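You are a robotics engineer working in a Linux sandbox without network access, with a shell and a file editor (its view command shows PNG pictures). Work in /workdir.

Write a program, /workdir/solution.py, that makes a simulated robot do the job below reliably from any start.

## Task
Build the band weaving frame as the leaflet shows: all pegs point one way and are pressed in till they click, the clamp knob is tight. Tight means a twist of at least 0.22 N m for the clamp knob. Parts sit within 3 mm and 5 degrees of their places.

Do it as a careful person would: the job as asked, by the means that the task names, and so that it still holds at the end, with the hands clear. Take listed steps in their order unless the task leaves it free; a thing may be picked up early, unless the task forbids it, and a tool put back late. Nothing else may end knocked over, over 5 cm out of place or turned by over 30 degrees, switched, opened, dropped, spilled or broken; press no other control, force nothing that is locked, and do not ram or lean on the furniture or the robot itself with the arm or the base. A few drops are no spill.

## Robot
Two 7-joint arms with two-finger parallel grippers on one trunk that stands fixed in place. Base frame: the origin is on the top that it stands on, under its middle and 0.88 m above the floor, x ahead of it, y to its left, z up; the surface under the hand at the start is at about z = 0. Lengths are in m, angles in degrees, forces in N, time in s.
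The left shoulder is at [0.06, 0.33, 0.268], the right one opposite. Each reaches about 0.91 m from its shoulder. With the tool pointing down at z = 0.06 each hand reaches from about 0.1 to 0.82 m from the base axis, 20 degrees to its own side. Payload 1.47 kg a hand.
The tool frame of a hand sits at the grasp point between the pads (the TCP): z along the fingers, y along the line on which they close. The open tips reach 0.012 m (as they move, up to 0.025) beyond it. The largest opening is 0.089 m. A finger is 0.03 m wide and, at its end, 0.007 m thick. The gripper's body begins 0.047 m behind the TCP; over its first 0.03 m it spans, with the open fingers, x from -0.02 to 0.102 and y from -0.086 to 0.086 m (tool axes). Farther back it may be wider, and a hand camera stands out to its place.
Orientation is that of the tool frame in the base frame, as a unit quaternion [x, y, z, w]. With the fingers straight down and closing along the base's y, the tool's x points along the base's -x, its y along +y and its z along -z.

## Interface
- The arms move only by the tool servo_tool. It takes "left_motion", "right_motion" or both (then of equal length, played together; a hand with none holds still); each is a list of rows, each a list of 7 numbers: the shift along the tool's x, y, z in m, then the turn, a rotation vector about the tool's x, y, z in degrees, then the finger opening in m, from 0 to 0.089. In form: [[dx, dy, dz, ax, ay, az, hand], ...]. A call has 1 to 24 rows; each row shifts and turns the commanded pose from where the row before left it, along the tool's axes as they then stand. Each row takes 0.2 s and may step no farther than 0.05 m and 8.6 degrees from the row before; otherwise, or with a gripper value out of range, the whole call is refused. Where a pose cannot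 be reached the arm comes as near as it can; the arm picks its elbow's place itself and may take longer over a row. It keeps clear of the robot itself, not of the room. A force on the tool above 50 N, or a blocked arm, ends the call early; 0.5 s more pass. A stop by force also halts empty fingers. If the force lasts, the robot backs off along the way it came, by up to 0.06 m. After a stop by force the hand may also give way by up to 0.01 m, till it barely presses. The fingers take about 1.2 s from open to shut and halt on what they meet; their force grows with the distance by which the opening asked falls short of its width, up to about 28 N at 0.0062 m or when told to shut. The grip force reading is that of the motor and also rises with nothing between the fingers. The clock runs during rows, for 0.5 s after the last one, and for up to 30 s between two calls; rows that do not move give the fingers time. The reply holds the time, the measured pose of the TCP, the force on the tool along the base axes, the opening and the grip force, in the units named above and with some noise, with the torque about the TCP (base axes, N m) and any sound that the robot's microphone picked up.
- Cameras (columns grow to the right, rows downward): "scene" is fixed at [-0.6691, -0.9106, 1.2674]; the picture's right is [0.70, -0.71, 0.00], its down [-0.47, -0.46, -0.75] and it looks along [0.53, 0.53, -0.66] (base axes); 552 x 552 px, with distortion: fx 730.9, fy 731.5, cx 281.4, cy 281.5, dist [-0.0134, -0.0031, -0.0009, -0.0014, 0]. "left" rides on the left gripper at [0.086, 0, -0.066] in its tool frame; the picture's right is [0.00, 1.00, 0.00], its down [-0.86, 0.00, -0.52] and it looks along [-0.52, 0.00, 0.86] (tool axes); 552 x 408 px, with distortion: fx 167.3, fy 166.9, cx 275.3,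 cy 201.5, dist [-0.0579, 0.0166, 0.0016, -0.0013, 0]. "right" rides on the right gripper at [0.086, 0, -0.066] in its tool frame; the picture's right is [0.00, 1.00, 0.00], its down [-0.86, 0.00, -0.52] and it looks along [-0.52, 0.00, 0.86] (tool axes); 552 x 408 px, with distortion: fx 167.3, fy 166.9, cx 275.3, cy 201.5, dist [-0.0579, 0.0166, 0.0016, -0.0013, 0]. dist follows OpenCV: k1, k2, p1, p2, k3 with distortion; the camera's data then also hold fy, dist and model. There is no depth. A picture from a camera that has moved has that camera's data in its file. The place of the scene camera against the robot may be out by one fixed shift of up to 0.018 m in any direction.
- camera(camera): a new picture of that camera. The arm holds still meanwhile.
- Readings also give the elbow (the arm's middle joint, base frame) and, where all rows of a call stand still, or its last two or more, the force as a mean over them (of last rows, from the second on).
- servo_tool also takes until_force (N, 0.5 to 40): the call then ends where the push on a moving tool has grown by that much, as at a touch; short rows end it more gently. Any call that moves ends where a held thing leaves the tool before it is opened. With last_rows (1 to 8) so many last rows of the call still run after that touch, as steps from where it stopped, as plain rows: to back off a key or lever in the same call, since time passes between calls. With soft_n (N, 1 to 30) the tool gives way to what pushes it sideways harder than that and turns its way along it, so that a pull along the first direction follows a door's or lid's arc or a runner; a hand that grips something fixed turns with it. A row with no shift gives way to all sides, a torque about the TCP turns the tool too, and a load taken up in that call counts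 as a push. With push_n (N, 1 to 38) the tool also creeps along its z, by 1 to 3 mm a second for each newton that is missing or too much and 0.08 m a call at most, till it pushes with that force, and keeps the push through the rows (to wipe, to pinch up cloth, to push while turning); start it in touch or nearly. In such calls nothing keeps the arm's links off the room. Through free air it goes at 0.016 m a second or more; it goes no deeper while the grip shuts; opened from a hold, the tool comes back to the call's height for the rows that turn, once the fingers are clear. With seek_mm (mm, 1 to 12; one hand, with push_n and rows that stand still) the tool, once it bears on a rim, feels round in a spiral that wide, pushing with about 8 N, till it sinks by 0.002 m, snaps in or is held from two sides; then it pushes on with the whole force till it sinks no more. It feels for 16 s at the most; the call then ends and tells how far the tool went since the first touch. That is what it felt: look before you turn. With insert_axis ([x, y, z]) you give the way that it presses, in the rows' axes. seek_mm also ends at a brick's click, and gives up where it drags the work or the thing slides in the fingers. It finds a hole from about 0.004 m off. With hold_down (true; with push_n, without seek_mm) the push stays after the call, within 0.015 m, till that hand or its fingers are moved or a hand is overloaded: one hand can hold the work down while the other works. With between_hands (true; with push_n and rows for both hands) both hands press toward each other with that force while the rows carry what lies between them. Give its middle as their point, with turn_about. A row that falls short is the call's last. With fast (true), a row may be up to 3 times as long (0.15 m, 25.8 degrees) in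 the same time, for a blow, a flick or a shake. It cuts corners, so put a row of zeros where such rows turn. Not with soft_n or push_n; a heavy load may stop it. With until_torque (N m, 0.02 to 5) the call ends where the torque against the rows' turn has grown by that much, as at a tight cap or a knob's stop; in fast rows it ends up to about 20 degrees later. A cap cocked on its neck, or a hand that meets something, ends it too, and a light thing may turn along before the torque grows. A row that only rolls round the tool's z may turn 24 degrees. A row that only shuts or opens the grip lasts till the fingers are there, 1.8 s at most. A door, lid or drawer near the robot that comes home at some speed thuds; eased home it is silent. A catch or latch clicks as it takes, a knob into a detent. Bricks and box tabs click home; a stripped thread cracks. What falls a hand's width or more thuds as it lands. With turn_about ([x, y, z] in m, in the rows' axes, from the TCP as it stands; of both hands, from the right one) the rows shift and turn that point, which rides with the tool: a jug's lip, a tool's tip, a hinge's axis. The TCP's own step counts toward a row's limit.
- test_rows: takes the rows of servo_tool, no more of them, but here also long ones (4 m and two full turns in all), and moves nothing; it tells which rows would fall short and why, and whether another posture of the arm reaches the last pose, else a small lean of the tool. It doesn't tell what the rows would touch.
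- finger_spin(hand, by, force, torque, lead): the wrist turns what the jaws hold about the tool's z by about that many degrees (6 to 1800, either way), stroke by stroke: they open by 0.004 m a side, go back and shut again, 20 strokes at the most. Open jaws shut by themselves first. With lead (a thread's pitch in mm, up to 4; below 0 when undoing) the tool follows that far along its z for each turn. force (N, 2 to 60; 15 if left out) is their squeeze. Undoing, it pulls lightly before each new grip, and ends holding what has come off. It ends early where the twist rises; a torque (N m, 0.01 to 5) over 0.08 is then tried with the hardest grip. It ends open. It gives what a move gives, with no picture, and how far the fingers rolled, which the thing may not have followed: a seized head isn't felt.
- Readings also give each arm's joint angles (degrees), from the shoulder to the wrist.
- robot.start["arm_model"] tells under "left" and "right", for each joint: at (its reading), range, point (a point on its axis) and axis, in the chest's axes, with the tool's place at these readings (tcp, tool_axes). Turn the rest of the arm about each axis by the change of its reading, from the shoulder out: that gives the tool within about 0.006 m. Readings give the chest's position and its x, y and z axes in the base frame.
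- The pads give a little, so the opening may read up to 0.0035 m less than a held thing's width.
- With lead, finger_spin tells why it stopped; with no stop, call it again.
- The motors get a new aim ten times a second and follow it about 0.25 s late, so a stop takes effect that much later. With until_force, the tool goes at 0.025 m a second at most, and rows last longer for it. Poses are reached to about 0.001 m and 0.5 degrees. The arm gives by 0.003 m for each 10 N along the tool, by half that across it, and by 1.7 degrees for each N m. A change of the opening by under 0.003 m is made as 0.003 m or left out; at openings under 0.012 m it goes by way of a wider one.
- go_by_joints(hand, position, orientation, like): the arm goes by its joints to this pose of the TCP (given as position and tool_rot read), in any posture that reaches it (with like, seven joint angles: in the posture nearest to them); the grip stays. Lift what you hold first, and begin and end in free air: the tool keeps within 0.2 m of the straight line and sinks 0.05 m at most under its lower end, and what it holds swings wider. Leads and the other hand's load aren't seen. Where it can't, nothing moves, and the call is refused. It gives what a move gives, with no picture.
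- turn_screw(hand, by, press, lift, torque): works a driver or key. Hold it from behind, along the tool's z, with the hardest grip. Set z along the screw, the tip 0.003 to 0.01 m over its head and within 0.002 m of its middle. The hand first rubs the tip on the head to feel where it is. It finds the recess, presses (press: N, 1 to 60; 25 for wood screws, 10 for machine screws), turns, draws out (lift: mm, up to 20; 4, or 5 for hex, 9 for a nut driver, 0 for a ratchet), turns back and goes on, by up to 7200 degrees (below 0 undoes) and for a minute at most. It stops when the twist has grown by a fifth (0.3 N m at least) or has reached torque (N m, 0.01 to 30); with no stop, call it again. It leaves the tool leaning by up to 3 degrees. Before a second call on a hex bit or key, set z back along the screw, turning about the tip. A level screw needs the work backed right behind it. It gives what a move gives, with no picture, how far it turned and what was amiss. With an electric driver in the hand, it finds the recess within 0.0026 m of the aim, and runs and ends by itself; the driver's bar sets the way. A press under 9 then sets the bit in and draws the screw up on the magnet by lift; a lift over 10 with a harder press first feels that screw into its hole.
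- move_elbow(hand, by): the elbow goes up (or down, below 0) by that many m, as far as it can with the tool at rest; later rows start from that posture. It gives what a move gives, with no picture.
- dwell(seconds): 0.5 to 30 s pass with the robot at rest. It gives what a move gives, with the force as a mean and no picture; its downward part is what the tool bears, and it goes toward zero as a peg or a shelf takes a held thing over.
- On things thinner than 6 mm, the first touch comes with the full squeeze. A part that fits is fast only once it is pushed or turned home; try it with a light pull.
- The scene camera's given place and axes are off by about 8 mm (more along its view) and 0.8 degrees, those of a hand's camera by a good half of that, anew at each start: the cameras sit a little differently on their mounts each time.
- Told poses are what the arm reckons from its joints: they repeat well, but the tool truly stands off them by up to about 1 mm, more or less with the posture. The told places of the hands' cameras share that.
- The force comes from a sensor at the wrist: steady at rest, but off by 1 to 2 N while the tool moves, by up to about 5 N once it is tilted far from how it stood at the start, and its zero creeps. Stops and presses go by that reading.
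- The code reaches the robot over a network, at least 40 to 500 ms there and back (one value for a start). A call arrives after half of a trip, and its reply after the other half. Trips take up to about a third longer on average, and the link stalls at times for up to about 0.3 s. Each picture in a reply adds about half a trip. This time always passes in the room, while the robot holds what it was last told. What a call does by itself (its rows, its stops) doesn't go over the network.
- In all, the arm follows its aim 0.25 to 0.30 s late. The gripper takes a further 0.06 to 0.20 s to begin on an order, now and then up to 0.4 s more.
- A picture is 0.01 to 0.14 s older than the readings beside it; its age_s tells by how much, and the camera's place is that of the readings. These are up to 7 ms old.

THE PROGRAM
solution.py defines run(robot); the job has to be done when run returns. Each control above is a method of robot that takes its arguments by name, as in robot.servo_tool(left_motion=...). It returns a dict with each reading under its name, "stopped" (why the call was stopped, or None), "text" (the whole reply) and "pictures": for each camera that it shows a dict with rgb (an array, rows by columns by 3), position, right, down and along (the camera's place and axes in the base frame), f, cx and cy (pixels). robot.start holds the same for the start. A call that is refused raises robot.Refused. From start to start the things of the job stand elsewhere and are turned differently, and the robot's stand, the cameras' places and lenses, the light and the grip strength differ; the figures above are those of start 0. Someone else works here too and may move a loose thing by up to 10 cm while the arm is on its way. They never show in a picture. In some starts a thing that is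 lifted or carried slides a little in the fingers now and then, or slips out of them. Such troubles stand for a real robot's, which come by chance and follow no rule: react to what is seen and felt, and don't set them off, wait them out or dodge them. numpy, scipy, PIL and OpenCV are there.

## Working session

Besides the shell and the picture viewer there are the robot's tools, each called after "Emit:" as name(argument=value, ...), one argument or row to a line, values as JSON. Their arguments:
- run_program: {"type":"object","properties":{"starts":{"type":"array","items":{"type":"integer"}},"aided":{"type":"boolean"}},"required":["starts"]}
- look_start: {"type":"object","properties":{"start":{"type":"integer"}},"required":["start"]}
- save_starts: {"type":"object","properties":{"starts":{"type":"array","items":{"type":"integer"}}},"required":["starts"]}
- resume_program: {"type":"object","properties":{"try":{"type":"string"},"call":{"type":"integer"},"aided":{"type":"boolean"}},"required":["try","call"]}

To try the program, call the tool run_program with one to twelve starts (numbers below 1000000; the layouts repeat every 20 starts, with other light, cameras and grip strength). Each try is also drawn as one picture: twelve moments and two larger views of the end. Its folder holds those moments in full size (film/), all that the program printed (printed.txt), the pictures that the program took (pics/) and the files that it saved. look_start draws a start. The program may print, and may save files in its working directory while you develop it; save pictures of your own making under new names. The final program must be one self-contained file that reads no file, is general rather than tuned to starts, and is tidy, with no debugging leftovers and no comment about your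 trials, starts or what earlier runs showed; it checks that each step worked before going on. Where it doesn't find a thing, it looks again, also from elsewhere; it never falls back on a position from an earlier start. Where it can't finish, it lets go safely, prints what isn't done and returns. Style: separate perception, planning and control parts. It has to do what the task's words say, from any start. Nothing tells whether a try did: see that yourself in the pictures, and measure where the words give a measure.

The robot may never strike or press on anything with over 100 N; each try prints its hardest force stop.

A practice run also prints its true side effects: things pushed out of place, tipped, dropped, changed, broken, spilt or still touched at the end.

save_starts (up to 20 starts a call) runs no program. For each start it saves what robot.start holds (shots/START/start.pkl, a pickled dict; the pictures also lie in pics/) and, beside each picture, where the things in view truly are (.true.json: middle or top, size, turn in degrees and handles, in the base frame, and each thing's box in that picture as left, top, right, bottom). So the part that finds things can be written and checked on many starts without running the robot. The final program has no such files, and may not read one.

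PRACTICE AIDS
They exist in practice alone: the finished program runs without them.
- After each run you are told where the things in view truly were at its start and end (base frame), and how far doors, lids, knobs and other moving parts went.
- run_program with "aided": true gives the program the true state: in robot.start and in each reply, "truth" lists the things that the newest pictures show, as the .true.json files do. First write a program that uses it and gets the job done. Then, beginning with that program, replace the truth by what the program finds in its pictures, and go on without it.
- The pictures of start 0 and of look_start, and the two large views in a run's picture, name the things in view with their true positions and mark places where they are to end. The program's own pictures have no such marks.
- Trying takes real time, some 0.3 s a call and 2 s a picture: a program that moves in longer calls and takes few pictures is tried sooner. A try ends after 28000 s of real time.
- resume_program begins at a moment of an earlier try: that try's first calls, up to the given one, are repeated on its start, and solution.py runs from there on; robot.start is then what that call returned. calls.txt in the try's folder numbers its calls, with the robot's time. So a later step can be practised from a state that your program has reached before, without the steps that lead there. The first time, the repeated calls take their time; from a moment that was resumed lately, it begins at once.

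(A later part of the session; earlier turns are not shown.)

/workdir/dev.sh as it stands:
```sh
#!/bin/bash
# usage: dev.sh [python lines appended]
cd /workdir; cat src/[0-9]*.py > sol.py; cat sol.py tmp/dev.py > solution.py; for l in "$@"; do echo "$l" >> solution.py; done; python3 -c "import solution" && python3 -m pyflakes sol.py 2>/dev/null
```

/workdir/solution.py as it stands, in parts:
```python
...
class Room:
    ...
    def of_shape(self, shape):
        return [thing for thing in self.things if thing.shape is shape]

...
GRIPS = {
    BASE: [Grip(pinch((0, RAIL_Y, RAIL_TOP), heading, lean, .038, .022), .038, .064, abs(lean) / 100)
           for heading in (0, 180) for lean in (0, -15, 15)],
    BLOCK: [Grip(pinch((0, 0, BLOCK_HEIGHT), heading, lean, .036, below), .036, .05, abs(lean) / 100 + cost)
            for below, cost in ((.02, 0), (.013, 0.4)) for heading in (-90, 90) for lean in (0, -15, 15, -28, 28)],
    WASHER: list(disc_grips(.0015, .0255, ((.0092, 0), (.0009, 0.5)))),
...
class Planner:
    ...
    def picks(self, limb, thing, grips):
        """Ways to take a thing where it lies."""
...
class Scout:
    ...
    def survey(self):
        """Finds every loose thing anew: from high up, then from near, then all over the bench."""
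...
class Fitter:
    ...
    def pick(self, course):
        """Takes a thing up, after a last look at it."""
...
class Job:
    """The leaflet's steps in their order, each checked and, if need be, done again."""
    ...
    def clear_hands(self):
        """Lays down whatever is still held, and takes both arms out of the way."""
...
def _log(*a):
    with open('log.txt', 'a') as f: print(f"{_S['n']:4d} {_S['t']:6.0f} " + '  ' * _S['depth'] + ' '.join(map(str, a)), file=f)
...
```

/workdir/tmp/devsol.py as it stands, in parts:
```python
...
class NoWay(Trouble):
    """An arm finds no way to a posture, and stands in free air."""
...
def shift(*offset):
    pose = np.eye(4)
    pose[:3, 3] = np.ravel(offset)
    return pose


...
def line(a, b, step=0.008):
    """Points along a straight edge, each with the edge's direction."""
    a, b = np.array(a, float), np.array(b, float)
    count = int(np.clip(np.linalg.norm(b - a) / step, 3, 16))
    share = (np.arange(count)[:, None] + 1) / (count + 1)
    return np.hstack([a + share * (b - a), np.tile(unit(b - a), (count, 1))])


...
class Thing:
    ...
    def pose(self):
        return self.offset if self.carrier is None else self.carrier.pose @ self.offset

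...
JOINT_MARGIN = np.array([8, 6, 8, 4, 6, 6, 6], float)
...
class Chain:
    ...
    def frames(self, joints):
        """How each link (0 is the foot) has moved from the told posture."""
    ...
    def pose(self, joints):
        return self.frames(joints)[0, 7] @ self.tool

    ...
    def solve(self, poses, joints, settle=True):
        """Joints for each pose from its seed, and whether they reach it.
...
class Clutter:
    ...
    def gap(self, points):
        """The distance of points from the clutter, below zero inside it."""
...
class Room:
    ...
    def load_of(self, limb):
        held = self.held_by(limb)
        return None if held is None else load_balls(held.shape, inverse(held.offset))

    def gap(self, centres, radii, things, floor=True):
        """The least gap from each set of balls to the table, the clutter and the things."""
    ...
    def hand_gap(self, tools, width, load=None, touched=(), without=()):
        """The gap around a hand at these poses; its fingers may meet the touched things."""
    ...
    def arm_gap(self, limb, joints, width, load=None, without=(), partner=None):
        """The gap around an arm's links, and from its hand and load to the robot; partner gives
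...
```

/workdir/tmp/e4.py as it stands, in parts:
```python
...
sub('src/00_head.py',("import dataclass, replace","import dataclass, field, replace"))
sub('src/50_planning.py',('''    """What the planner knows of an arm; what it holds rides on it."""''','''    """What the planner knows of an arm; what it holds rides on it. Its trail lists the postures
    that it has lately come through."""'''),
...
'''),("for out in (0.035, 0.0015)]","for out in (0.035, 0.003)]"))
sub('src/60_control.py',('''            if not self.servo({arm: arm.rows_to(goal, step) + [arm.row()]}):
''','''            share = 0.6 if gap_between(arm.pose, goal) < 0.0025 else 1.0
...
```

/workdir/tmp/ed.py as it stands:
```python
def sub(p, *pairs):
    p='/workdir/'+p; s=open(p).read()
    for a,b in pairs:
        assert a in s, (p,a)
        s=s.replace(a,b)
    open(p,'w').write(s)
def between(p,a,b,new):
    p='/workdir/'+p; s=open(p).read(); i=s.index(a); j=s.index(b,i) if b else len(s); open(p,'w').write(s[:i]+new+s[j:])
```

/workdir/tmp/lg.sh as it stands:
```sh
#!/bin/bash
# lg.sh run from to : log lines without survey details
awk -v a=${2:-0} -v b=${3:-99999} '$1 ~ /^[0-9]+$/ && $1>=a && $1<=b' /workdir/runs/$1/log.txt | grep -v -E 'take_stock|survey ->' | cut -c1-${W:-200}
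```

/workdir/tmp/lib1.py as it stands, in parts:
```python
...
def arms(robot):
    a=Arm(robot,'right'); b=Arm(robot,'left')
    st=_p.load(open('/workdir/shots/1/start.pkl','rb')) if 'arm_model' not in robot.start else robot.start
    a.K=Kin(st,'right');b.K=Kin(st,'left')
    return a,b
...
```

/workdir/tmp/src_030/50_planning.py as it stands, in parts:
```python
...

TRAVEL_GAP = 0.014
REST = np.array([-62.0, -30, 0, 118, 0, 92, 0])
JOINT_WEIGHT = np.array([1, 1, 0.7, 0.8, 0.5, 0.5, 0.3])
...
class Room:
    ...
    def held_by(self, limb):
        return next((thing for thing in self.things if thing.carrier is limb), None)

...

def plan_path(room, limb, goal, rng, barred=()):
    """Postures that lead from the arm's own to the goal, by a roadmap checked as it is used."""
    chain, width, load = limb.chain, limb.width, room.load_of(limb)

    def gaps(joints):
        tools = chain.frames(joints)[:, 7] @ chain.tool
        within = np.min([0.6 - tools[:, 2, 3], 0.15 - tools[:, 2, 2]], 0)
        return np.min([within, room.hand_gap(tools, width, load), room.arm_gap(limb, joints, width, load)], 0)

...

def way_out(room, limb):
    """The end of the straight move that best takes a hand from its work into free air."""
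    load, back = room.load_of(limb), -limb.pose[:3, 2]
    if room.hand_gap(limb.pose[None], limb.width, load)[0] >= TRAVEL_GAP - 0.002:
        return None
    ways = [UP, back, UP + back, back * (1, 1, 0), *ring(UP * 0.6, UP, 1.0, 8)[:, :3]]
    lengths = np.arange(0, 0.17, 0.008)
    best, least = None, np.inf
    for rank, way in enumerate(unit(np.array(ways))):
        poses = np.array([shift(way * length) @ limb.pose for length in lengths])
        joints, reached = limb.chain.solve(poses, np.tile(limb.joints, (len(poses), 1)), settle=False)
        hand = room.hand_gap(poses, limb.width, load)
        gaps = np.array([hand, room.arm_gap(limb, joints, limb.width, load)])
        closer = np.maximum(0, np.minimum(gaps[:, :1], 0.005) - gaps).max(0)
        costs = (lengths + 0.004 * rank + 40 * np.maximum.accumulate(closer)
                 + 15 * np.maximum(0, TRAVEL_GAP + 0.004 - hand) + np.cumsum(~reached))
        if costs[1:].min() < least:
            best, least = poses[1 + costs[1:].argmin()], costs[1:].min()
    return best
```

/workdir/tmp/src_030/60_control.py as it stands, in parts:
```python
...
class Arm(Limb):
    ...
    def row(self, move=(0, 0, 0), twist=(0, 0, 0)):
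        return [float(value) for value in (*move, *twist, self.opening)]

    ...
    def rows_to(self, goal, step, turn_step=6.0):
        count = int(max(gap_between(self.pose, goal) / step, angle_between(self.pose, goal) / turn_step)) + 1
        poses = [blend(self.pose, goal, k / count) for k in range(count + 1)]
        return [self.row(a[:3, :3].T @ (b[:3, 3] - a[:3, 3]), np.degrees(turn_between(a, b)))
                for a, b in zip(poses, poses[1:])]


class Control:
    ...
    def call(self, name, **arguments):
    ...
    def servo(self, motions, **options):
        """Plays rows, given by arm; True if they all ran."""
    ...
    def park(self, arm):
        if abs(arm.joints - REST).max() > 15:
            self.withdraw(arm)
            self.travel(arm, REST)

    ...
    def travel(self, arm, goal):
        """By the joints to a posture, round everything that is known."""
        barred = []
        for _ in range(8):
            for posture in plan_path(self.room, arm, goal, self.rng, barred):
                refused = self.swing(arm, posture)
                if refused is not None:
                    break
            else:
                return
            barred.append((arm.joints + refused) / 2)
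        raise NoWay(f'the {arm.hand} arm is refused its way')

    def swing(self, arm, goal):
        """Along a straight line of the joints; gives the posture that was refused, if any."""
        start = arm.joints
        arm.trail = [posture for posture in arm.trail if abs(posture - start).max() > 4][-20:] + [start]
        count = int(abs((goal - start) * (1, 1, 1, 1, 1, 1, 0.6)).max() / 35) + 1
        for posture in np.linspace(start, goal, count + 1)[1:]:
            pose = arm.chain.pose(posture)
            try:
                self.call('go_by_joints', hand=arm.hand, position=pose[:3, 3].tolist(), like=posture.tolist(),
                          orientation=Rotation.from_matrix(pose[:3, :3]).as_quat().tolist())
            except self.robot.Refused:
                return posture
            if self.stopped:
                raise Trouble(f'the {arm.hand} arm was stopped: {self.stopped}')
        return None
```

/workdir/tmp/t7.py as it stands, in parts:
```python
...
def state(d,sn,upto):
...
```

```bash
cd /workdir; cat src/40_perception.py
```

```text
# ======================================================================================
# Perception: parts are proposed by their colours and placed by their edges
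# ======================================================================================

# Redness, blueness and lightness against the table's colour, in logs: mean and spread.
COLOURS = {
    'table': ((.02, 0, -.05), (.085, .035, .4)),
    'red wood': ((.81, -.27, -.5), (.08, .08, .38)),
    'pale wood': ((.54, -.26, 0), (.05, .055, .3)),
    'dark wood': ((.58, -.1, -.8), (.07, .055, .28)),
    'brass': ((.58, -.48, -.4), (.09, .13, .35)),
    'black': ((.39, .04, -1.1), (.045, .04, .28)),
    'grey': ((.35, .03, -.25), (.045, .035, .17)),
    'paper': ((.41, -.01, .15), (.04, .04, .2))}
EDGE_STEP = 0.07
SURE = 0.68
TALLEST = 0.29

# How far a thing may be from where it is thought to be: m along and degrees about x, y, z.
ON_ITS_FLOOR = (.01, .01, .0005, .1, .1, 8)
ANYHOW = (.01, .01, .008, 8, 8, 8)
IN_THE_FINGERS = (.004, .001, .004, .6, 5, .6)
IN_ITS_MORTISE = (.0003, .0003, .001, 0.7, 0.7, 0.4)
ON_ITS_SEAT = (.003, .003, .003, 2, 2, 2)
BETWEEN_THE_ARMS = (.0012, .0012, .0012, .2, .2, .2)
MOUNT_PLAY = (.005, .005, .005, .6, .6, .6)


@dataclass(eq=False)
class Mount:
    """How a camera truly sits, against its told place."""
    offset: np.ndarray


class View:
    """A hand camera's picture, and how far it sees before the robot is in the way."""

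    def __init__(self, picture, mount, limb, limbs):
        self.mount = mount
        self.told = shift(picture['position'])
        self.told[:3, :3] = Rotation.from_matrix(
            np.array([picture['right'], picture['down'], picture['along']]).T).as_matrix()
        self.focal = np.array([picture['f'], picture['fy']])
        self.centre = np.array([picture['cx'], picture['cy']])
        self.distortion = np.array(picture['dist'], float)
        rgb = np.asarray(picture['rgb'], np.float32)
        self.size = np.array(rgb.shape[1::-1])
        self.light = np.log(rgb + 25)
        pixels = np.moveaxis(np.indices(rgb[::2, ::2, 0].shape)[::-1], 0, -1) * 2.0
        plane = cv2.undistortPoints(((pixels - self.centre) / self.focal).reshape(-1, 1, 2), np.eye(3), self.distortion)
        self.rays = unit(np.dstack([plane.reshape(pixels.shape), np.ones(pixels.shape[:2])])).astype(np.float32)
        self.depth = self.robot_depth(limb, limbs)
        self.colours = self.classify(rgb)

    @property
    def pose(self):
        return self.told @ self.mount.offset

    @property
    def eye(self):
        return place_of(self.pose)

    def robot_depth(self, limb, limbs):
        rays, depth = self.rays, np.full(self.rays.shape[:2], 9.0)
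        in_tool = inverse(limb.pose) @ self.pose
        for low, high in gripper_boxes(limb.width):
            enter, leave = box_passage(in_tool[:3, 3], rays @ in_tool[:3, :3].T, np.array(low), np.array(high))
            depth = np.where((0 < enter) & (enter < leave), np.minimum(depth, enter), depth)
        balls = np.vstack([STAND_BALLS] + [other.balls()[:len(LINK_BALLS) if other is limb else None]
                                           for other in limbs.values()])
        for centre, radius in zip(apply(inverse(self.pose), balls[:, :3]), balls[:, 3]):
            along = rays @ centre
            hit = (along > radius) & (centre @ centre - along ** 2 < radius ** 2)
            depth[hit] = np.minimum(depth[hit], along[hit] - radius / 2)
        depth = cv2.erode(depth, np.ones((2, 2)))
        return cv2.resize(depth, tuple(self.size), interpolation=cv2.INTER_NEAREST).astype(np.float32)

    def classify(self, rgb):
        """For each colour, how surely each pixel shows it."""
        red, green, blue = np.log(cv2.GaussianBlur(rgb, (0, 0), 0.7) + 12).transpose(2, 0, 1)
        traits = np.stack([red - green, blue - green, (red + green + blue) / 3], -1)
        table = (traits[..., 0] < -0.2) & (abs(traits[..., 1] + 0.05) < 0.2) & (self.depth > 1)
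        traits -= np.median(traits[table], 0) if table.sum() > 300 else (-0.39, -0.08, 5.0)
        likely = {name: np.exp(-0.5 * (((traits - mean) / spread) ** 2).sum(-1))
                  for name, (mean, spread) in COLOURS.items()}
        rivals = 0.25 * sum(likely.values()) + 0.005
        return {name: (value / (0.75 * value + rivals)).astype(np.float32) for name, value in likely.items()}

    def project(self, points):
        """Pixels of points in the room; those far outside the picture stay outside it."""
        local = apply(inverse(self.pose), points)
        x, y = (local[..., axis] / np.maximum(local[..., 2], 1e-4) for axis in (0, 1))
        square = np.minimum(x * x + y * y, 6.0)
        k1, k2, p1, p2, k3 = self.distortion
        scale = 1 + square * (k1 + square * (k2 + square * k3))
        bent = np.where(square < 6.0, 1.0, 0.0)
        return np.stack([x * scale + bent * (2 * p1 * x * y + p2 * (square + 2 * x * x)),
                         y * scale + bent * (2 * p2 * x * y + p1 * (square + 2 * y * y))], -1) * self.focal + self.centre

    def read(self, image, pixels):
        """An image's values at pixels, zero outside it."""
        return ndimage.map_coordinates(image, [pixels[..., 1], pixels[..., 0]], order=1)

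    def sees(self, points, things=(), own=None):
        """The points' pixels, and which of them neither the robot nor a thing hides."""
        pixels, eye = self.project(points), self.eye
        seen = self.read(self.depth, pixels) > np.linalg.norm(points - eye, axis=-1)
        for thing in things:
            if seen.any() and passes_near(thing, points[seen], eye):
                back = inverse(thing.pose)
                seen[seen] = ~thing.shape.hides(apply(back, points[seen]), apply(back, eye),
                                                -0.0004 if thing is own else -0.0008)
        return pixels, seen

    def find_edges(self, thing, things, reach):
        """For the thing's edge points that show: the points, the pixels of the steps in colour
        found within reach, the normals there and whether a step was found."""
        edges = thing.shape.edges_from(apply(inverse(thing.pose), self.eye))
        points = apply(thing.pose, edges[:, :3])
        pixels, seen = self.sees(points, things, thing)
        seen &= (np.minimum(pixels, self.size - pixels) > reach + 3).all(1)
        edges, points, pixels = edges[seen], points[seen], pixels[seen]
        along = unit(self.project(apply(thing.pose, edges[:, :3] + 1e-4 * edges[:, 3:])) - pixels)
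        normals = along[:, ::-1] * (1, -1)
        steps = np.arange(-reach - 1, reach + 1.01, 0.5)
        scan = pixels[:, None] + steps[:, None] * normals[:, None]
        profile = np.stack([sum(self.read(self.light[..., channel], scan + side * along[:, None])
                                for side in (-1, 0, 1)) / 3 for channel in range(3)], -1)
        slope = np.linalg.norm(profile[:, 2:] - profile[:, :-2], axis=-1)
        before, here, after = slope[:, :-2], slope[:, 1:-1], slope[:, 2:]
        clear = self.read(self.depth, scan[:, 2:-2]) > np.linalg.norm(points - self.eye, axis=1)[:, None]
        peaks = here * ((here >= before) & (here > after) & (here > EDGE_STEP) & clear)
        best = np.arange(len(pixels)), (np.sqrt(peaks) * np.exp(-0.5 * (steps[2:-2] / reach) ** 2)).argmax(1)
        offset = steps[2:-2][best[1]] + 0.25 * (before - after)[best] / np.minimum(
            (before - 2 * here + after)[best], -1e-9)
        return edges[:, :3], pixels + offset[:, None] * normals, normals, peaks[best] > 0


def passes_near(thing, points, eye):
    enter, leave = ball_passage(points - thing.middle, eye - points, thing.shape.size / 2)
    return (np.maximum(enter, 0) < np.minimum(leave, 1)).any()


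def play_of(thing, spread):
    """A thing's freedom in a fit: about its middle, its seat or the hand that holds it."""
    if thing.carrier is None:
        return thing, shift(thing.middle), spread
    return thing, thing.pose if isinstance(thing.carrier, Thing) else thing.carrier.pose, spread


def fit(views, things, plays, reaches=(6, 4, 3, 2, 1.5)):
    """Moves the plays' things, and camera mounts among them, till their edges meet the pictures'."""
    spread = np.concatenate([np.r_[play[:3], np.radians(play[3:])] for _, _, play in plays])
    moved = np.zeros(len(spread))
    shown = [thing for thing in things if any(thing.rides_on(target) for target, _, _ in plays)]
    for reach in reaches:
        found = [(view, thing, *view.find_edges(thing, things, reach)) for view in views for thing in shown]
        for _ in range(3):
            normal, pull = np.diag(spread ** -2.0), -moved / spread ** 2
            for view, thing, local, pixels, normals, good in found:
                points = apply(thing.pose, local[good])
                nudged = view.project(points + np.vstack([np.zeros(3), 1e-5 * np.eye(3)])[:, None])
                miss, *others = ((nudged - pixels[good]) * normals[good]).sum(-1)
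                slope = (np.array(others) - miss).T / 1e-5
                jacobian = np.zeros((len(points), len(spread)))
                for k, (target, frame, _) in enumerate(plays):
                    if target is view.mount or thing.rides_on(target):
                        sign, frame = (-1, view.pose) if target is view.mount else (1, frame)
                        jacobian[:, 6 * k:6 * k + 6] = sign * np.hstack(
                            [slope @ frame[:3, :3], np.cross(points - frame[:3, 3], slope) @ frame[:3, :3]])
                weighted = jacobian.T / (1 + (miss / (reach / 4)) ** 2) / max(1.0, reach / 3) ** 2
                normal += weighted @ jacobian
                pull -= weighted @ miss
            step = np.linalg.solve(normal, pull)
            moved += step
            for (target, frame, _), part in zip(plays, step.reshape(-1, 6)):
                change = shift(part[:3]) @ spin(part[3:])
                if isinstance(target, Mount):
                    target.offset = target.offset @ change
                else:
                    target.put(frame @ change @ inverse(frame) @ target.pose, target.carrier)


@dataclass
class Evidence:
    """How many of a thing's edge points were looked for and found, how closely they lie in sum,
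    and how its colours agree."""
    sought: int
    found: int
    closeness: float
    colour: float

    @property
    def agreement(self):
        return self.found / max(self.sought, 8) * min(1.0, 0.2 + self.colour)

    @property
    def weight(self):
        return (2 * self.closeness - self.sought) * self.colour


def evidence(thing, views, things):
    misses, colours = [], []
    others = [other for other in things if other is not thing]
    for view in views:
        local, found, normals, good = view.find_edges(thing, others + [thing], 1.5)
        misses.extend(np.where(good, ((view.project(apply(thing.pose, local)) - found) * normals).sum(1), np.inf))
        for colour, points in thing.shape.skin:
            pixels, seen = view.sees(apply(thing.pose, points), others)
            colours.extend(view.read(view.colours[colour], pixels[seen]))
    return Evidence(len(misses), int(np.isfinite(misses).sum()), float(np.exp(-0.4 * np.square(misses)).sum()),
                    float(np.mean(colours)) if colours else 0.0)


def sure_of(shape):
    """The agreement that bears a thing out; other things may well hide some of a large one."""
    return 0.8 * SURE if shape.large else SURE


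def best_views(views, thing, count):
    """Those views that show a thing best: whole, near and from above."""
    inner = apply(thing.pose, thing.shape.inner)
    worth = [view.sees(inner)[1].mean() ** 3 * unit(view.eye - thing.middle)[2] / np.linalg.norm(view.eye - thing.middle)
             for view in views]
    return [views[k] for k in np.argsort(worth)[::-1][:count] if worth[k] > 0]


def floor_under(x, y, things):
    """The height of the tray or the base's plate at a spot, else that of the table."""
    for thing in things:
        if thing.shape in (TRAY, BASE) and thing.shape.distance(apply(inverse(thing.pose), (x, y, 0.004))) < 0:
            return TRAY_TOP if thing.shape is TRAY else PLATE_TOP
    return 0.0


def proposals(shape, views, things, window, count):
    """Poses within a window, clear of the things, at which the shape's colours fit the pictures."""
    cell = float(np.clip(shape.size / 45, 0.002, 0.006))
    border = int(shape.size / 2 / cell) + 8
    xs, ys = (np.arange(low - border * cell, high + border * cell, cell) for low, high in np.reshape(window, (2, 2)))
    plane = np.stack(np.meshgrid(xs, ys, [0.0], indexing='ij'), -1)[:, :, 0]
    layers = {}

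    def layer(colour, height):
        level = round(height / (2 * cell))
        if (colour, level) not in layers:
            points, total, weights = plane + UP * level * 2 * cell, 0, 1e-6
            for view in views:
                pixels, seen = view.sees(points)
                away = view.eye - points
                weight = seen * (away[..., 2] / (away ** 2).sum(-1)) ** 4
                total, weights = total + weight * view.read(view.colours[colour], pixels), weights + weight
            layers[colour, level] = (total / weights).astype(np.float32)
        return layers[colour, level]

    round_part = shape in (WASHER, KNOB)
    floors = (0.0,) if shape.large else (0.0, TRAY_TOP, PLATE_TOP)
    peaks = []
    for rest, floor in product(shape.rests, floors):
        pose = shape.lying(rest, 0, 0, 0, floor)
        half = abs(apply(pose, shape.corners)).max(0) + 2.5 * cell
        halo = outline([(x * half[0], y * half[1], floor + 0.005) for x, y in SQUARE])[::2, :3]
        if shape is LEAFLET:
            halo = apply(pose, (shape.edges[:, :3] - shape.middle) * 1.12 + shape.middle)
        marks = [(colour, apply(pose, points), 1 / len(shape.skin)) for colour, points in shape.skin]
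        marks.append((shape.skin[0][0], halo, -0.8))
        for yaw in np.arange(0, 1 if round_part else 360, 6):
            score = np.zeros((len(xs) - 2 * border, len(ys) - 2 * border), np.float32)
            for colour, points, weight in marks:
                for x, y, z in apply(turn('z', yaw), points):
                    i, j = border + round(x / cell), border + round(y / cell)
                    score += weight / len(points) * layer(colour, z)[i:i + score.shape[0], j:j + score.shape[1]]
            tops = np.argwhere((score == cv2.dilate(score, np.ones((9, 9)))) & (score > 0.25))
            peaks += [(score[i, j], xs[i + border], ys[j + border], yaw, rest, floor) for i, j in tops]
    poses = []
    for _, x, y, yaw, rest, floor in sorted(peaks, key=lambda peak: -peak[0])[:3000]:
        pose = shape.lying(rest, x, y, yaw, floor if len(floors) == 1 else floor_under(x, y, things))
        if all(np.linalg.norm(apply(pose, shape.middle) - apply(other, shape.middle)) > 8 * cell
               or angle_between(pose, other) > 30 for other in poses) and not overlaps(Thing(shape, pose), things):
            poses.append(pose)
            if len(poses) == count:
                break
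    return poses


def likely_poses(shape, things):
    """Where the tray keeps a part of that shape, and where the frame takes it."""
    seats = {TRAY: {BLOCK: [shift(BLOCK_REST)], WASHER: [shift(WASHER_STAND)], KNOB: [shift(KNOB_REST)],
                    **dict.fromkeys(PEGS, [shift(cradle) for cradle in CRADLES])},
             BASE: {BLOCK: [BLOCK_SEAT], WASHER: [WASHER_SEAT], KNOB: [shift(0, 0, THREAD) @ KNOB_SEAT],
                    **{POSTS[name]: [seat] for name, seat in POST_SEAT.items()}},
             **{POSTS[name]: dict.fromkeys(PEGS, [peg_seat(height) for height in HOLES[name]]) for name in POSTS}}
    return [thing.pose @ seat for thing in things for seat in seats.get(thing.shape, {}).get(shape, [])]


def overlaps(thing, others):
    """Whether much of a thing would lie within one of the others."""
    inner = apply(thing.pose, thing.shape.inner)
    return any(np.mean(other.shape.distance(apply(inverse(other.pose), inner)) < 0) > 0.25 for other in others
               if np.linalg.norm(other.middle - thing.middle) < (other.shape.size + thing.shape.size) / 2)


def lookalikes(thing):
    """Things that would show much the same outline: it turned over or end for end, or the other post."""
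    shape = thing.shape
    if shape not in (*POSTS.values(), *PEGS):
        return []
    turns = [np.eye(4)] + [turn(axis, 180) for axis in ('z' if shape in PEGS else 'xyz')]
    return [Thing(other, thing.pose @ shift(shape.middle + UP * along) @ half_turn @ shift(-other.middle))
            for other in ([shape] if shape in PEGS else POSTS.values()) for half_turn in turns
            for along in {other.middle[2] - shape.middle[2], shape.middle[2] - other.middle[2]}]


def identify(thing, views, things):
    """The thing, or a lookalike of it that the pictures bear out better."""
    others = [other for other in things if other is not thing]
    best, most = thing, evidence(thing, views, others).weight + 2
    for rival in lookalikes(thing):
        fit(views, others + [rival], [play_of(rival, ON_ITS_FLOOR)], (3, 1.5))
        weight = evidence(rival, views, others).weight
        if weight > most:
            best, most = rival, weight
    return best


def settle(thing, views, things):
    """Fits a loose thing as it rests, or lying anyhow if the pictures bear that out far better."""
    others = [other for other in things if other is not thing]
    large = thing.shape.large
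    fit(views, others + [thing], [play_of(thing, ON_ITS_FLOOR)], (9, 7, 5, 4, 3, 2, 1.5)[0 if large else 2:])
    seen = evidence(thing, views, others)
    if not large and seen.agreement > 0.25:
        free = Thing(thing.shape, thing.pose)
        fit(views, others + [free], [play_of(free, ANYHOW)])
        freely = evidence(free, views, others)
        if (freely.closeness / max(freely.sought, 1) > seen.closeness / max(seen.sought, 1) + 0.1
                and apply(free.pose, thing.shape.edges[:, :3])[:, 2].min() > -0.004):
            thing.put(free.pose)
            return freely
    return seen


def best_fitting(shape, poses, views, things, view_count=3):
    """Fits the shape from each pose; gives the thing that the pictures bear out best, if any."""
    fitted = []
    for pose in poses:
        thing = Thing(shape, pose)
        near = best_views(views, thing, view_count)
        if near:
            seen = settle(thing, near, things)
            if seen.agreement > 0.8 * sure_of(shape) and not overlaps(thing, things):
                fitted.append((seen.weight, thing, near))
    tried = []
    for _, thing, near in sorted(fitted, key=lambda entry: -entry[0]):
        if not overlaps(thing, tried):
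            thing = identify(thing, near, things)
            if thing.shape is shape and evidence(thing, near, things).agreement > sure_of(shape):
                return thing
            tried.append(thing)
    return None


def search(shape, views, things, window, view_count=3):
    """A thing of that shape within the window (x0, x1, y0, y1), other than the known things."""
    return best_fitting(shape, proposals(shape, views, things, window, 8 if shape.large else 20),
                        views, things, view_count)


class Clutter:
    """How high unknown things reach over the table, from where the pictures show it bare.

    Near the robot, and where the arms stood, nothing is taken to be higher than TALLEST.
    Farther out, what is unseen or tall may go on up to the ceiling.
    """
    CELL = 0.008
    ORIGIN = np.array([-0.1, -0.88, 0.0])
    SIZE = (105, 221, int((TALLEST + 0.115) / CELL))

    def __init__(self, limbs):
        self.points = self.ORIGIN + self.CELL * np.moveaxis(np.indices(self.SIZE), 0, -1)
        x, y = self.points[:, :, 0, 0], self.points[:, :, 0, 1]
        self.near = (x < 0.36) | ((abs(y) < 0.46) & (x < 0.66))
        for limb in limbs.values():
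            self.near |= np.hypot(x - limb.pose[0, 3], y - limb.pose[1, 3]) < 0.19
        self.heights = np.full(self.SIZE[:2], TALLEST)
        self.distance = None

    def carve(self, views, things):
        """Takes the heights anew: no higher than the lines of sight allow and the outlines need."""
        self.heights = np.full(self.SIZE[:2], TALLEST)
        sights = [(view, *self.sight_floors(view, things)) for view in views]
        for view, floors, _ in sights:
            doubtful = self.points[..., 2] < self.heights[..., None]
            points = self.points[doubtful]
            pixels, seen = view.sees(points)
            free = np.zeros(self.SIZE, bool)
            free[doubtful] = seen & (points[:, 2] >= ndimage.map_coordinates(
                floors, pixels.T[::-1] / 2, order=0, cval=np.inf))
            self.heights = np.minimum(self.heights, np.where(free, self.points[..., 2], TALLEST).min(-1))
        self.heights[self.heights <= self.CELL] = 0
        for thing in things:
            self.heights[self.footprint(thing)] = 0
        roof = cv2.dilate(self.heights, np.ones((3, 3)))
        blobs, count = ndimage.label(roof)
        needed = np.zeros(count + 1)
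        for view, _, strange in sights:
            rays = view.rays[strange] @ view.pose[:3, :3].T
            rays, levels = rays[rays[:, 2] < -0.35], self.points[0, 0, :, 2]
            along = view.eye[:2] + (rays[:, :2] / rays[:, 2:])[:, None] * (levels - view.eye[2])[:, None]
            i, j = np.clip(np.round((along - self.ORIGIN[:2]) / self.CELL), 0, np.subtract(self.SIZE[:2], 1)
                           ).astype(int).transpose(2, 0, 1)
            inside = levels < roof[i, j]
            first = inside.argmax(1)
            met = blobs[i, j][np.arange(len(rays)), first] * inside.any(1)
            for blob in np.unique(met):
                needed[blob] = max(needed[blob], np.percentile(levels[first[met == blob]], 97))
        needed[blobs[self.heights == TALLEST]] = TALLEST
        self.heights = np.minimum(self.heights, needed[blobs] + 0.018)
        self.distance = None

    @staticmethod
    def sight_floors(view, things):
        """The height down to which each pixel's line of sight is free, and the pixels that
        show neither the table nor a known thing nor the robot."""
        bare = cv2.morphologyEx((view.colours['table'] > 0.3).astype(np.uint8), cv2.MORPH_CLOSE, np.ones((3, 3)))
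        bare = cv2.erode(bare, np.ones((2, 2)))[::2, ::2] > 0
        floors, strange = np.where(bare, 0, np.inf), ~bare & (view.depth[::2, ::2] > 1)
        for thing in things:
            local = inverse(thing.pose) @ view.pose
            alike = sum(view.colours[colour][::2, ::2] for colour, _ in thing.shape.skin) > 0.5
            for low, high in thing.shape.solids[:3]:
                enter, leave = box_passage(local[:3, 3], view.rays @ local[:3, :3].T, low - 0.003, high + 0.003)
                met = (0 < enter) & (enter < leave)
                strange &= ~met
                height = view.eye[2] + enter * (view.rays @ view.pose[2, :3])
                floors = np.where(met & alike & ~bare, np.where(floors < 1, np.maximum(floors, height), height), floors)
        return floors, strange

    def footprint(self, thing):
        """The cells under and right beside a thing."""
        cells = np.round((apply(thing.pose, thing.shape.corners) - self.ORIGIN) / self.CELL).astype(np.int32)
        cover = np.zeros(self.SIZE[:2], np.uint8)
        cv2.fillConvexPoly(cover, cv2.convexHull(cells[:, [1, 0]].copy()), 1)
        return cv2.dilate(cover, np.ones((3, 3))) > 0

    def gap(self, points):
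        """The distance of points from the clutter, below zero inside it."""
        if self.distance is None:
            heights = np.where(~self.near & (self.heights > 0.1), np.inf, self.heights)
            solid = self.points[..., 2] < heights[..., None]
            self.distance = self.CELL * np.where(solid, 0.5 - ndimage.distance_transform_edt(solid),
                                                 ndimage.distance_transform_edt(~solid) - 0.5)
        cells = np.moveaxis((points - self.ORIGIN) / self.CELL, -1, 0)
        return ndimage.map_coordinates(self.distance, cells, order=1, mode='nearest')
```

```bash
cd /workdir/tmp; cat > t19.py <<'E'
from t7 import *
def gaps(job,arm,q):
    room=job.room; q=np.atleast_2d(q); t=arm.chain.frames(q)[:,7]@arm.chain.tool; load=room.load_of(arm)
    return (room.hand_gap(t,arm.width,load)*1e3).round(1),(room.arm_gap(arm,q,arm.width,load)*1e3).round(1)
if __name__=='__main__':
  for d,sn,n in (('030_start1',309,372),('030_start9',567,567),('030_start4',100,121)):
    job,rec=state(d,sn,n); print(d)
    for arm in job.control.arms.values():
        print(arm.hand,arm.joints.round(),arm.width,(arm.pose[:3,3]*1e3).round(),gaps(job,arm,arm.joints))
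    for k,name,kw,r in rec:
        if name=='go_by_joints' and n-45<=k<=n: print('  ',k,kw['hand'],np.round(r[kw['hand']+'_joint angles']).astype(int),(np.array(kw['position'])*1e3).round())
E
python3 t19.py; W=200 ./lg.sh 030_start4 100 121
```

```text
030_start1
left [  39.   -1.   16.  124.    1.   57. -115.] 0.0315 [317. -40. 189.] (array([21.5]), array([10.9]))
right [  87.   28.    5.  113.  -40.  107. -113.] 0.0 [213. -15. 155.] (array([22.2]), array([10.9]))
   327 left [  38    2   14  124   -1   54 -117] [346. -35. 177.]
   329 right [-29 -33   0 138  28  79  34] [ 375. -378.  302.]
   330 right [  4 -36   1 158  57  67  67] [ 330. -142.  237.]
   339 right [ 10 -46  -1 165  45  86  56] [ 196. -134.  223.]
   340 right [ 36 -48   9 154  14  89  14] [ 157. -168.  225.]
   341 right [ 63 -48  18 143 -18  92 -28] [ 178. -141.  321.]
   342 right [ 71 -24  14 135 -24  95 -56] [ 189. -103.  279.]
   343 right [ 73   0  16 128 -31 100 -83] [197. -69. 217.]
   344 right [  88   25    4  120  -38  104 -110] [203. -49. 144.]
030_start9
left [ 90.  16.   5. 115. -42.  95. -36.] 0.0 [199. -42. 191.] (array([20.2]), array([23.2]))
right [  51.  -14.    2.  131.    2.   63. -133.] 0.0313 [296. -14. 226.] (array([18.2]), array([23.2]))
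   523 left [-36 -36   0 131  16  90  22] [323. 434. 337.]
   524 left [-10 -41   1 144  32  88  44] [313. 239. 300.]
   525 left [ 17 -46   0 157  49  86  66] [200.  98. 275.]
   534 left [ 41 -40  13 149  31 103  34] [ 50. 134. 255.]
   535 left [ 58 -24  10 141  13  94   8] [ 95. 116. 219.]
   536 left [ 72  -7   9 133  -5  84 -19] [126.  59. 175.]
   537 left [ 75   4  14 125 -23  90 -26] [161.  27. 172.]
   538 left [ 92  16   5 116 -41  95 -34] [183. -34. 179.]
030_start4
left [ 88.  19.   4. 116. -45.  59. 126.] 0.036 [ 158. -164.  112.] (array([40.]), array([10.3]))
right [-63. -30.   1. 118.   0.  92.  -1.] 0.0637 [ 208. -607.  391.] (array([40.]), array([10.3]))
   77 right [ 47 -52   2 168  -8  70  59] [ 215. -204.  160.]
   78 right [ 40 -45   1 166  -8  69  17] [ 231. -223.  150.]
   79 right [ 31 -38   2 164  -6  68 -25] [ 245. -243.  138.]
   82 right [ 48 -25   2 150  -3  62 -42] [ 260. -109.  171.]
   83 right [ 65 -12   2 135   1  56 -58] [214.  36. 193.]
   84 right [ 64  -7   3 140   0  48 -58] [214.  36. 143.]
   91 right [ 59   7   3 132   0  41 -38] [269.  63.  96.]
   102 right [ 33 -10  10 122   3  71 -22] [352. -45. 252.]
   103 right [  5 -25  19 112   6 103  -7] [ 319. -176.  391.]
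   104 right [-24 -42  29 101  10 134   8] [ 194. -223.  476.]
   105 right [-42 -35  14 109   4 113   5] [ 279. -407.  446.]
   106 right [-63 -30   1 118   1  92  -1] [ 208. -607.  391.]
   108 left [-30 -31   2 129  -4  81  21] [340. 494. 328.]
   109 left [  4 -32   4 140  -8  70  43] [382. 319. 265.]
   110 left [ 37 -33   6 152 -11  59  65] [316. 153. 204.]
   111 left [ 72 -34   6 163 -16  48  87] [168.  63. 145.]
   112 left [ 79  -7   6 140 -30  53 106] [170. -46. 154.]
   113 left [ 89  19   4 116 -45  59 126] [ 157. -164.  111.]
 100    178 === STEP the short post
 100    178 first_pick -> g4 left c0.80 at[ 157 -164   31] z[0.59, 0.05, -0.81] q[ 91  29   0 116 -49  51 133]  [1.0s]
 101    182 feel -> right left[-0.2 -0.2  0.4] F[-0.1 -0.3  0. ] [0.0s]
 114    202 confirm True short post err[-1.9 -0.3  1. ] yaw 94.5/95.0 tilt 0 ev72/72,0.97
 118    211 feel -> left left[-0.1  0.1  0.1] F[ 0.1 -0.2  0.1] [0.0s]
 121    217 onward -> left c0.01 at[293  47 161] z[-0.8, -0.14, -0.59] q[ 30  17   0 115  31  94  28] [0.0s]
 121    217 TROUBLE the left arm finds no clear way
 121    217 survey 
```

```bash
cd /workdir/tmp; cat > t20.py <<'E'
from t19 import *
job,rec=state('030_start9',567,567); arm=job.control.arms['left']; room=job.room
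q=arm.joints+np.random.default_rng(0).normal(size=(400,7))*10
room.clutter.gap(np.zeros((1,3)))
for k in range(2):
    t0=time.process_time(); t=arm.chain.frames(q)[:,7]@arm.chain.tool; t1=time.process_time(); room.hand_gap(t,0.0); t2=time.process_time(); room.arm_gap(arm,q,0.0); t3=time.process_time(); print(t1-t0,t2-t1,t3-t2)
tr=np.array([r['left_joint angles'] for k,name,kw,r in rec if name=='go_by_joints' and 523<=k<=538 and kw['hand']=='left'])
p=np.vstack([np.linspace(a,b,6) for a,b in zip(tr,tr[1:])])
print(*gaps(job,arm,p),sep='\n')
E
python3 t20.py; cat ../src/10_geometry.py ../src/00_head.py
```

```text
0.0012153099999998584 0.07301174899999996 0.1230752770000001
0.0011673509999998721 0.07510223900000002 0.06428799499999993
[40.  40.  40.  40.  40.  40.  40.  40.  40.  40.  40.  40.  40.  40.  40.  40.  40.  40.  40.  40.  40.  40.  40.  40.  40.  40.  38.5 34.6 31.  26.9 26.9 27.5 28.3 26.1 23.5 22.4 22.4 21.8 21.
 20.8 22.2 24.9]
[40.  40.  40.  39.  38.2 37.7 37.7 37.4 37.5 37.7 38.3 39.1 39.1 38.3 38.  38.3 39.1 40.  40.  40.  37.2 30.2 24.9 21.3 21.3 17.2 12.9  7.2 -7.8  0.3  0.3  9.  20.5 21.6 24.3 26.8 26.8 27.6 29.7
 33.2 35.5 24.5]


# ======================================================================================
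# Geometry
# ======================================================================================

UP = np.array([0.0, 0.0, 1.0])


def shift(*offset):
    pose = np.eye(4)
    pose[:3, 3] = np.ravel(offset)
    return pose


def spin(rotation_vector):
    """The pose that turns by a rotation vector given in radians."""
    pose = np.eye(4)
    pose[:3, :3] = cv2.Rodrigues(np.array(rotation_vector, float))[0]
    return pose


def turn(axis, degrees):
    return spin(np.radians(degrees) * np.eye(3)['xyz'.index(axis)])


def flat(x, y, z, yaw):
    return shift(x, y, z) @ turn('z', yaw)


def aim(heading, lean=0.0):
    """A hand that points down, its camera toward heading, its wrist leaning that way."""
    return turn('z', heading) @ turn('y', lean) @ turn('x', 180)


def inverse(pose):
    back = np.eye(4)
    back[:3, :3] = pose[:3, :3].T
    back[:3, 3] = -pose[:3, :3].T @ pose[:3, 3]
    return back


def apply(pose, points):
    return np.asarray(points, float) @ pose[:3, :3].T + pose[:3, 3]


def place_of(pose):
    return pose[:3, 3].copy()


def placed(pose, point):
    """The same orientation at another place."""
    return shift(point - pose[:3, 3]) @ pose


def heading_of(vector):
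    return float(np.degrees(np.arctan2(vector[1], vector[0])))


def yaw_of(pose):
    return heading_of(pose[:3, 0])


def wrap(degrees):
    return (degrees + 180.0) % 360.0 - 180.0


def unit(vectors):
    return vectors / (np.linalg.norm(vectors, axis=-1, keepdims=True) + 1e-12)


def turn_between(a, b):
    """The rotation vector in radians, along a's axes, that takes pose a to pose b."""
    return Rotation.from_matrix(a[:3, :3].T @ b[:3, :3]).as_rotvec()


def angle_between(a, b):
    return float(np.degrees(np.linalg.norm(turn_between(a, b))))


def gap_between(a, b):
    return float(np.linalg.norm(a[:3, 3] - b[:3, 3]))


def blend(a, b, share):
    return placed(a @ spin(turn_between(a, b) * share), a[:3, 3] + (b[:3, 3] - a[:3, 3]) * share)


def grid(*axes):
    return np.array(list(product(*axes)), float)


def spaced(low, high, step):
    return np.linspace(low, high, max(2, int(np.ceil((high - low) / step)) + 1))


def box_distance(points, low, high):
    """Signed distance of points from an upright box."""
    out = np.maximum(low - points, points - high)
    return np.linalg.norm(np.maximum(out, 0), axis=-1) + np.minimum(out.max(-1), 0)


def box_passage(points, rays, low, high):
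    """Where each ray enters and leaves an upright box, in lengths of the ray."""
    rays = np.where(abs(rays) < 1e-9, 1e-9, rays)
    a, b = (low - points) / rays, (high - points) / rays
    return np.minimum(a, b).max(-1), np.maximum(a, b).min(-1)


def ball_passage(points, rays, radius):
    """The same for a ball about the origin; a ray that misses enters and leaves at once."""
    square = (rays * rays).sum(-1) + 1e-15
    nearest = -(points * rays).sum(-1) / square
    half = np.sqrt(np.maximum(nearest ** 2 - ((points * points).sum(-1) - radius ** 2) / square, 0))
    return nearest - half, nearest + half
"""Builds the band weaving frame in the leaflet's order.

Sections: geometry, the parts, the robot's body, perception, planning, control, the job.
Poses are 4 x 4 matrices in the robot's base frame, lengths in m, angles in degrees.
"""
from contextlib import contextmanager, suppress
from dataclasses import dataclass, field, replace
from functools import partial
from itertools import islice, product

import cv2
import numpy as np
from scipy import ndimage
from scipy.sparse.csgraph import dijkstra
from scipy.spatial.transform import Rotation


class Trouble(Exception):
    """A step did not work out; the text says what was seen or felt."""


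class NoWay(Trouble):
    """An arm finds no way to a posture, and stands in free air."""
```

```bash
cd /workdir; cat tmp/ed.py; cat > tmp/e1.py <<'E'
from ed import *
between('src/50_planning.py','def plan_path(','def way_out(','''def spans(a, b):
    """The lengths of the ways from each of the postures a to each of b."""
    return np.linalg.norm((a[:, None] - b) * JOINT_WEIGHT, axis=2)


class Pathfinder:
    """Finds postures that lead an arm to a goal, keeping a wide margin where there is room for one."""

    def __init__(self, room, limb, goal, rng, barred=()):
        self.room, self.limb, self.rng, self.barred = room, limb, rng, barred
        self.load, self.margin = room.load_of(limb), WIDE_MARGIN
        self.ends = np.array([limb.joints, goal])
        self.end_gaps = self.gaps(self.ends)

    def gaps(self, joints):
        room, limb = self.room, self.limb
        tools = limb.chain.frames(joints)[:, 7] @ limb.chain.tool
        return np.min([0.6 - tools[:, 2, 3], 0.15 - tools[:, 2, 2], room.hand_gap(tools, limb.width, self.load),
                       room.arm_gap(limb, joints, limb.width, self.load)], 0)

    def clear(self, joints):
        """Which postures keep the margin, or near the ends as much of it as the ends allow."""
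        away = abs(joints[:, None] - self.ends).max(2)
        fine = self.gaps(joints) >= np.minimum(self.margin, (self.end_gaps - 0.004 + 0.0005 * away).min(1))
        for posture in self.barred:
            fine &= abs(joints - posture).max(1) > 5
        return fine

    def passable(self, a, b):
        steps = np.linspace(a, b, int(np.linalg.norm((b - a) * JOINT_WEIGHT) / 1.5) + 3)
        return self.clear(steps[::5]).all() and self.clear(steps).all()

    def allowed(self, joints):
        return np.clip(joints, self.limb.chain.low + JOINT_MARGIN, self.limb.chain.high - JOINT_MARGIN)

    def through(self, nodes):
        """The shortest way by some of these postures, checking stretches as they are needed."""
        nodes = np.vstack([self.ends, nodes[self.clear(nodes)]])
        lengths, proven = spans(nodes, nodes) + 10, set()
        for _ in range(150):
            _, before = dijkstra(lengths, indices=1, return_predecessors=True)
            if before[0] < 0:
                break
            way = [0]
            while way[-1] != 1:
                way.append(before[way[-1]])
            for a, b in zip(way, way[1:]):
                if (a, b) not in proven and not self.passable(nodes[a], nodes[b]):
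                    lengths[a, b] = lengths[b, a] = 0
                    break
                proven.add((a, b))
            else:
                return list(nodes[way[1:]])
        return None

    def sprout(self, tree, hints):
        """Adds branches to a tree of ways: toward the hints, and anywhere from where it is thin."""
        tips = np.array([way[-1] for way in tree])
        thin = (spans(tips, tips) < 20).sum(1) ** -2.0
        stems = np.r_[spans(hints, tips).argmin(1), self.rng.choice(len(tips), 24, p=thin / thin.sum())]
        aims = np.vstack([hints, self.allowed(tips[stems[len(hints):]] + self.rng.normal(size=(24, 7)) * 15)])
        shares = np.arange(1, 16) * 1.5 / np.linalg.norm((aims - tips[stems]) * JOINT_WEIGHT + 1e-6, axis=1)[:, None]
        steps = tips[stems, None] + np.minimum(shares, 1)[..., None] * (aims - tips[stems])[:, None]
        reached = self.clear(steps.reshape(-1, 7)).reshape(shares.shape).cumprod(1).sum(1)
        tree += [tree[stem] + [line[count - 1]] for stem, line, count in zip(stems, steps, reached)
                 if count > 1 and spans(line[[count - 1]], tips).min() > 2]

    def through_narrows(self, known, rounds):
        """A way where two trees meet that grow from the ends."""
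        trees, tried = ([[self.ends[0]]], [[self.ends[1]]]), set()
        for _ in range(rounds):
            for tree, rival in (trees, trees[::-1]):
                hints = np.vstack([known, [way[-1] for way in rival]])
                self.sprout(tree, hints[self.rng.permutation(len(hints))[:8]])
            apart = spans(*(np.array([way[-1] for way in tree]) for tree in trees))
            pairs = [(a, apart[a].argmin()) for a in np.argsort(apart.min(1))]
            for a, b in [pair for pair in pairs if pair not in tried][:5]:
                tried.add((a, b))
                if self.passable(trees[0][a][-1], trees[1][b][-1]):
                    return self.straightened(trees[0][a] + trees[1][b][::-1])
        return None

    def straightened(self, way):
        kept = [0]
        while kept[-1] < len(way) - 1:
            kept.append(next(k for k in range(len(way) - 1, kept[-1], -1)
                             if k == kept[-1] + 1 or self.passable(way[kept[-1]], way[k])))
        return [way[k] for k in kept[1:]]

    def find(self):
        chain, ends = self.limb.chain, self.ends
        if self.passable(*ends):
            return [ends[1]]
        rises = (0.05, 0.1, 0.16, 0.24)
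        raised, reached = chain.solve(np.array([shift(0, 0, rise) @ chain.pose(end) for end in ends for rise in rises]),
                                      np.repeat(ends, len(rises), 0), settle=False)
        known, way = np.vstack([raised[reached], REST, *self.limb.trail]), None
        for scatter, count in ((0, 0), (12, 50), (25, 100)):
            nodes = ends[0] + self.rng.uniform(size=(count, 1)) * (ends[1] - ends[0])
            nodes += (self.rng.normal(size=(count, 7)) + (0, -0.5, 0, -0.5, 0, 0.5, 0)) * scatter
            way = way or self.through(np.vstack([known, self.allowed(nodes)]))
        for margin, rounds in ((0.016, 20), (0.009, 45)):
            if way is None:
                self.margin = margin
                way = self.through(known) or self.through_narrows(known, rounds)
        if way is None:
            raise NoWay(f'the {self.limb.hand} arm finds no clear way')
        return way


''')
sub('src/50_planning.py',('TRAVEL_GAP = 0.014\n','TRAVEL_GAP, WIDE_MARGIN = 0.014, 0.022\n'))
E
cd tmp; python3 e1.py; cd ..; ./dev.sh; cd tmp; cat > t21.py <<'E'
from t19 import *
def tr(job,arm,goal,seeds=3):
    for seed in range(seeds):
        t0=time.process_time(); pf=M.Pathfinder(job.room,arm,np.array(goal,float),np.random.default_rng(seed))
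        try: w=pf.find(); p=np.array([arm.joints]+w); print('  ok',pf.margin,len(w),int(np.linalg.norm(np.diff(p,axis=0)*M.JOINT_WEIGHT,axis=1).sum()),'direct',int(M.spans(p[:1],p[-1:])[0,0]),round(time.process_time()-t0,1))
        except M.Trouble as e: print('  ',e,round(time.process_time()-t0,1))
def trail(job,rec,n):
    for k,name,kw,r in rec:
        if name=='go_by_joints' and n-45<=k<=n and isinstance(r,dict): job.control.arms[kw['hand']].trail.append(np.array(r[kw['hand']+'_joint angles']))
if __name__=='__main__':
  for d,sn,n in (('030_start1',309,372),('030_start9',567,567)):
    job,rec=state(d,sn,n); print(d); trail(job,rec,n)
    for arm in job.control.arms.values(): print(arm.hand); tr(job,arm,M.REST,2)
  job,rec=state('030_start4',157,121); print('4'); job.room.held_by(job.control.arms['left']) or print('no load')
  tr(job,job.control.arms['left'],[30,17,0,115,31,94,28])
  job,rec=state('030_start0',741,701); print('0'); arm=job.control.arms['left']; print(arm.joints,arm.width,job.room.held_by(job.control.arms['right']) is not None)
  tr(job,arm,[92,19,0,110,-46,104,-36])
E
python3 t21.py
```

```text
def sub(p, *pairs):
    p='/workdir/'+p; s=open(p).read()
    for a,b in pairs:
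        assert a in s, (p,a)
        s=s.replace(a,b)
    open(p,'w').write(s)
def between(p,a,b,new):
    p='/workdir/'+p; s=open(p).read(); i=s.index(a); j=s.index(b,i) if b else len(s); open(p,'w').write(s[:i]+new+s[j:])
030_start1
left
   the left arm finds no clear way 28.0
   the left arm finds no clear way 27.5
right
  ok 0.009 5 272 direct 165 15.0
  ok 0.009 4 219 direct 165 12.6
030_start9
left
  ok 0.016 4 198 direct 160 10.0
  ok 0.016 2 257 direct 160 6.8
right
   the right arm finds no clear way 28.7
   the right arm finds no clear way 27.8
4
  ok 0.016 4 110 direct 77 3.8
  ok 0.016 2 91 direct 77 1.2
  ok 0.022 3 91 direct 77 0.3
0
[  3.6 -59.2  -2.3 155.   48.3  84.1  87.2] 0.0 True
  ok 0.009 4 184 direct 137 14.9
  ok 0.009 5 205 direct 137 17.7
  ok 0.016 4 207 direct 137 7.6
```

```bash
cd /workdir; cat > tmp/e2.py <<'E'
from ed import *
sub('src/60_control.py',('''            for posture in plan_path(self.room, arm, goal, self.rng, barred):
                refused = self.swing(arm, posture)
''','''            finder = Pathfinder(self.room, arm, goal, self.rng, barred)
            for posture in finder.find():
                refused = self.swing(arm, posture, 35 if finder.margin == WIDE_MARGIN else 22)
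'''),('def swing(self, arm, goal):','def swing(self, arm, goal, stride):'),('.max() / 35) + 1','.max() / stride) + 1'))
E
cd tmp; python3 e2.py; cd ..; cat > tmp/x1.py <<'E'
def _exp(job):
    c=job.control; job.scout.survey(); job.surveyed=True; arm=c.arms['left']
    pegs=job.room.of_shape(WARP_PEG)
    pk=min([p for t in pegs for p in job.planner.picks(arm,t,GRIPS[WARP_PEG][4:10])],key=lambda p:p.cost)
    def go(q,like=True,tag=''):
        q=np.array(q,float); pose=arm.chain.pose(q); q0=arm.joints
        try:
            c.call('go_by_joints',hand='left',position=pose[:3,3].tolist(),orientation=Rotation.from_matrix(pose[:3,:3]).as_quat().tolist(),**(dict(like=q.tolist()) if like else {})); ok=True
        except c.robot.Refused as e: ok=False
        _log('X',tag,q0.round().astype(int),q.round().astype(int),arm.joints.round().astype(int) if ok else 'REFUSED'); return ok
    def sv(q):
        q0=arm.joints; c.servo({arm:arm.rows_to(arm.chain.pose(np.array(q,float)),.03)+[arm.row()]}); _log('X servo',q0.round().astype(int),q,arm.joints.round().astype(int),c.stopped)
    A=[-67,-31,2,124,-29,58,-18]; B=[-72,-32,2,129,-61,24,-35]; C=[-76,-34,3,136,-89,-9,-55]; D=[-74,-34,-1,141,-122,-42,-67]
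    def series(tag):
        c.park(arm); go(A,tag=tag)
        for q in (B,C,D): go(q,tag=tag)
        if arm.joints[5]>0: go(D,tag=tag+' jump')
        for q in (C,B,A): go(q,tag=tag)
        if arm.joints[5]<0: go(A,tag=tag+' jump')
    series('empty')
    job.fitter.pick(pk)
    series('load')
    if arm.joints[5]>0:
        go(A); go(D,tag='jump')
    if arm.joints[5]<0: go(D); go(A,tag='jump')
    E=[-74,-34,-1,141,-20,-42,-30]; F=[-74,-34,-1,141,-20,35,-30]; G=[-74,-34,-1,141,-160,-42,-30]; H=[-74,-34,-1,125,-160,25,-30]
    if arm.joints[5]<0: go(E); go(F,tag='at J5 -20')
    else: go(F); go(E,tag='at J5 -20'); go(F,tag='at J5 -20')
    go(A); go(B); sv(C); sv(D); sv(C); sv(B); sv(A)
    job.steps=[]
Job.run=lambda self: (_exp(self), self.clear_hands())
E
./dev.sh "$(cat tmp/x1.py)"; tail -5 solution.py | cut -c1-100
```

```text
    if arm.joints[5]<0: go(E); go(F,tag='at J5 -20')
    else: go(F); go(E,tag='at J5 -20'); go(F,tag='at J5 -20')
    go(A); go(B); sv(C); sv(D); sv(C); sv(B); sv(A)
    job.steps=[]
Job.run=lambda self: (_exp(self), self.clear_hands())
```

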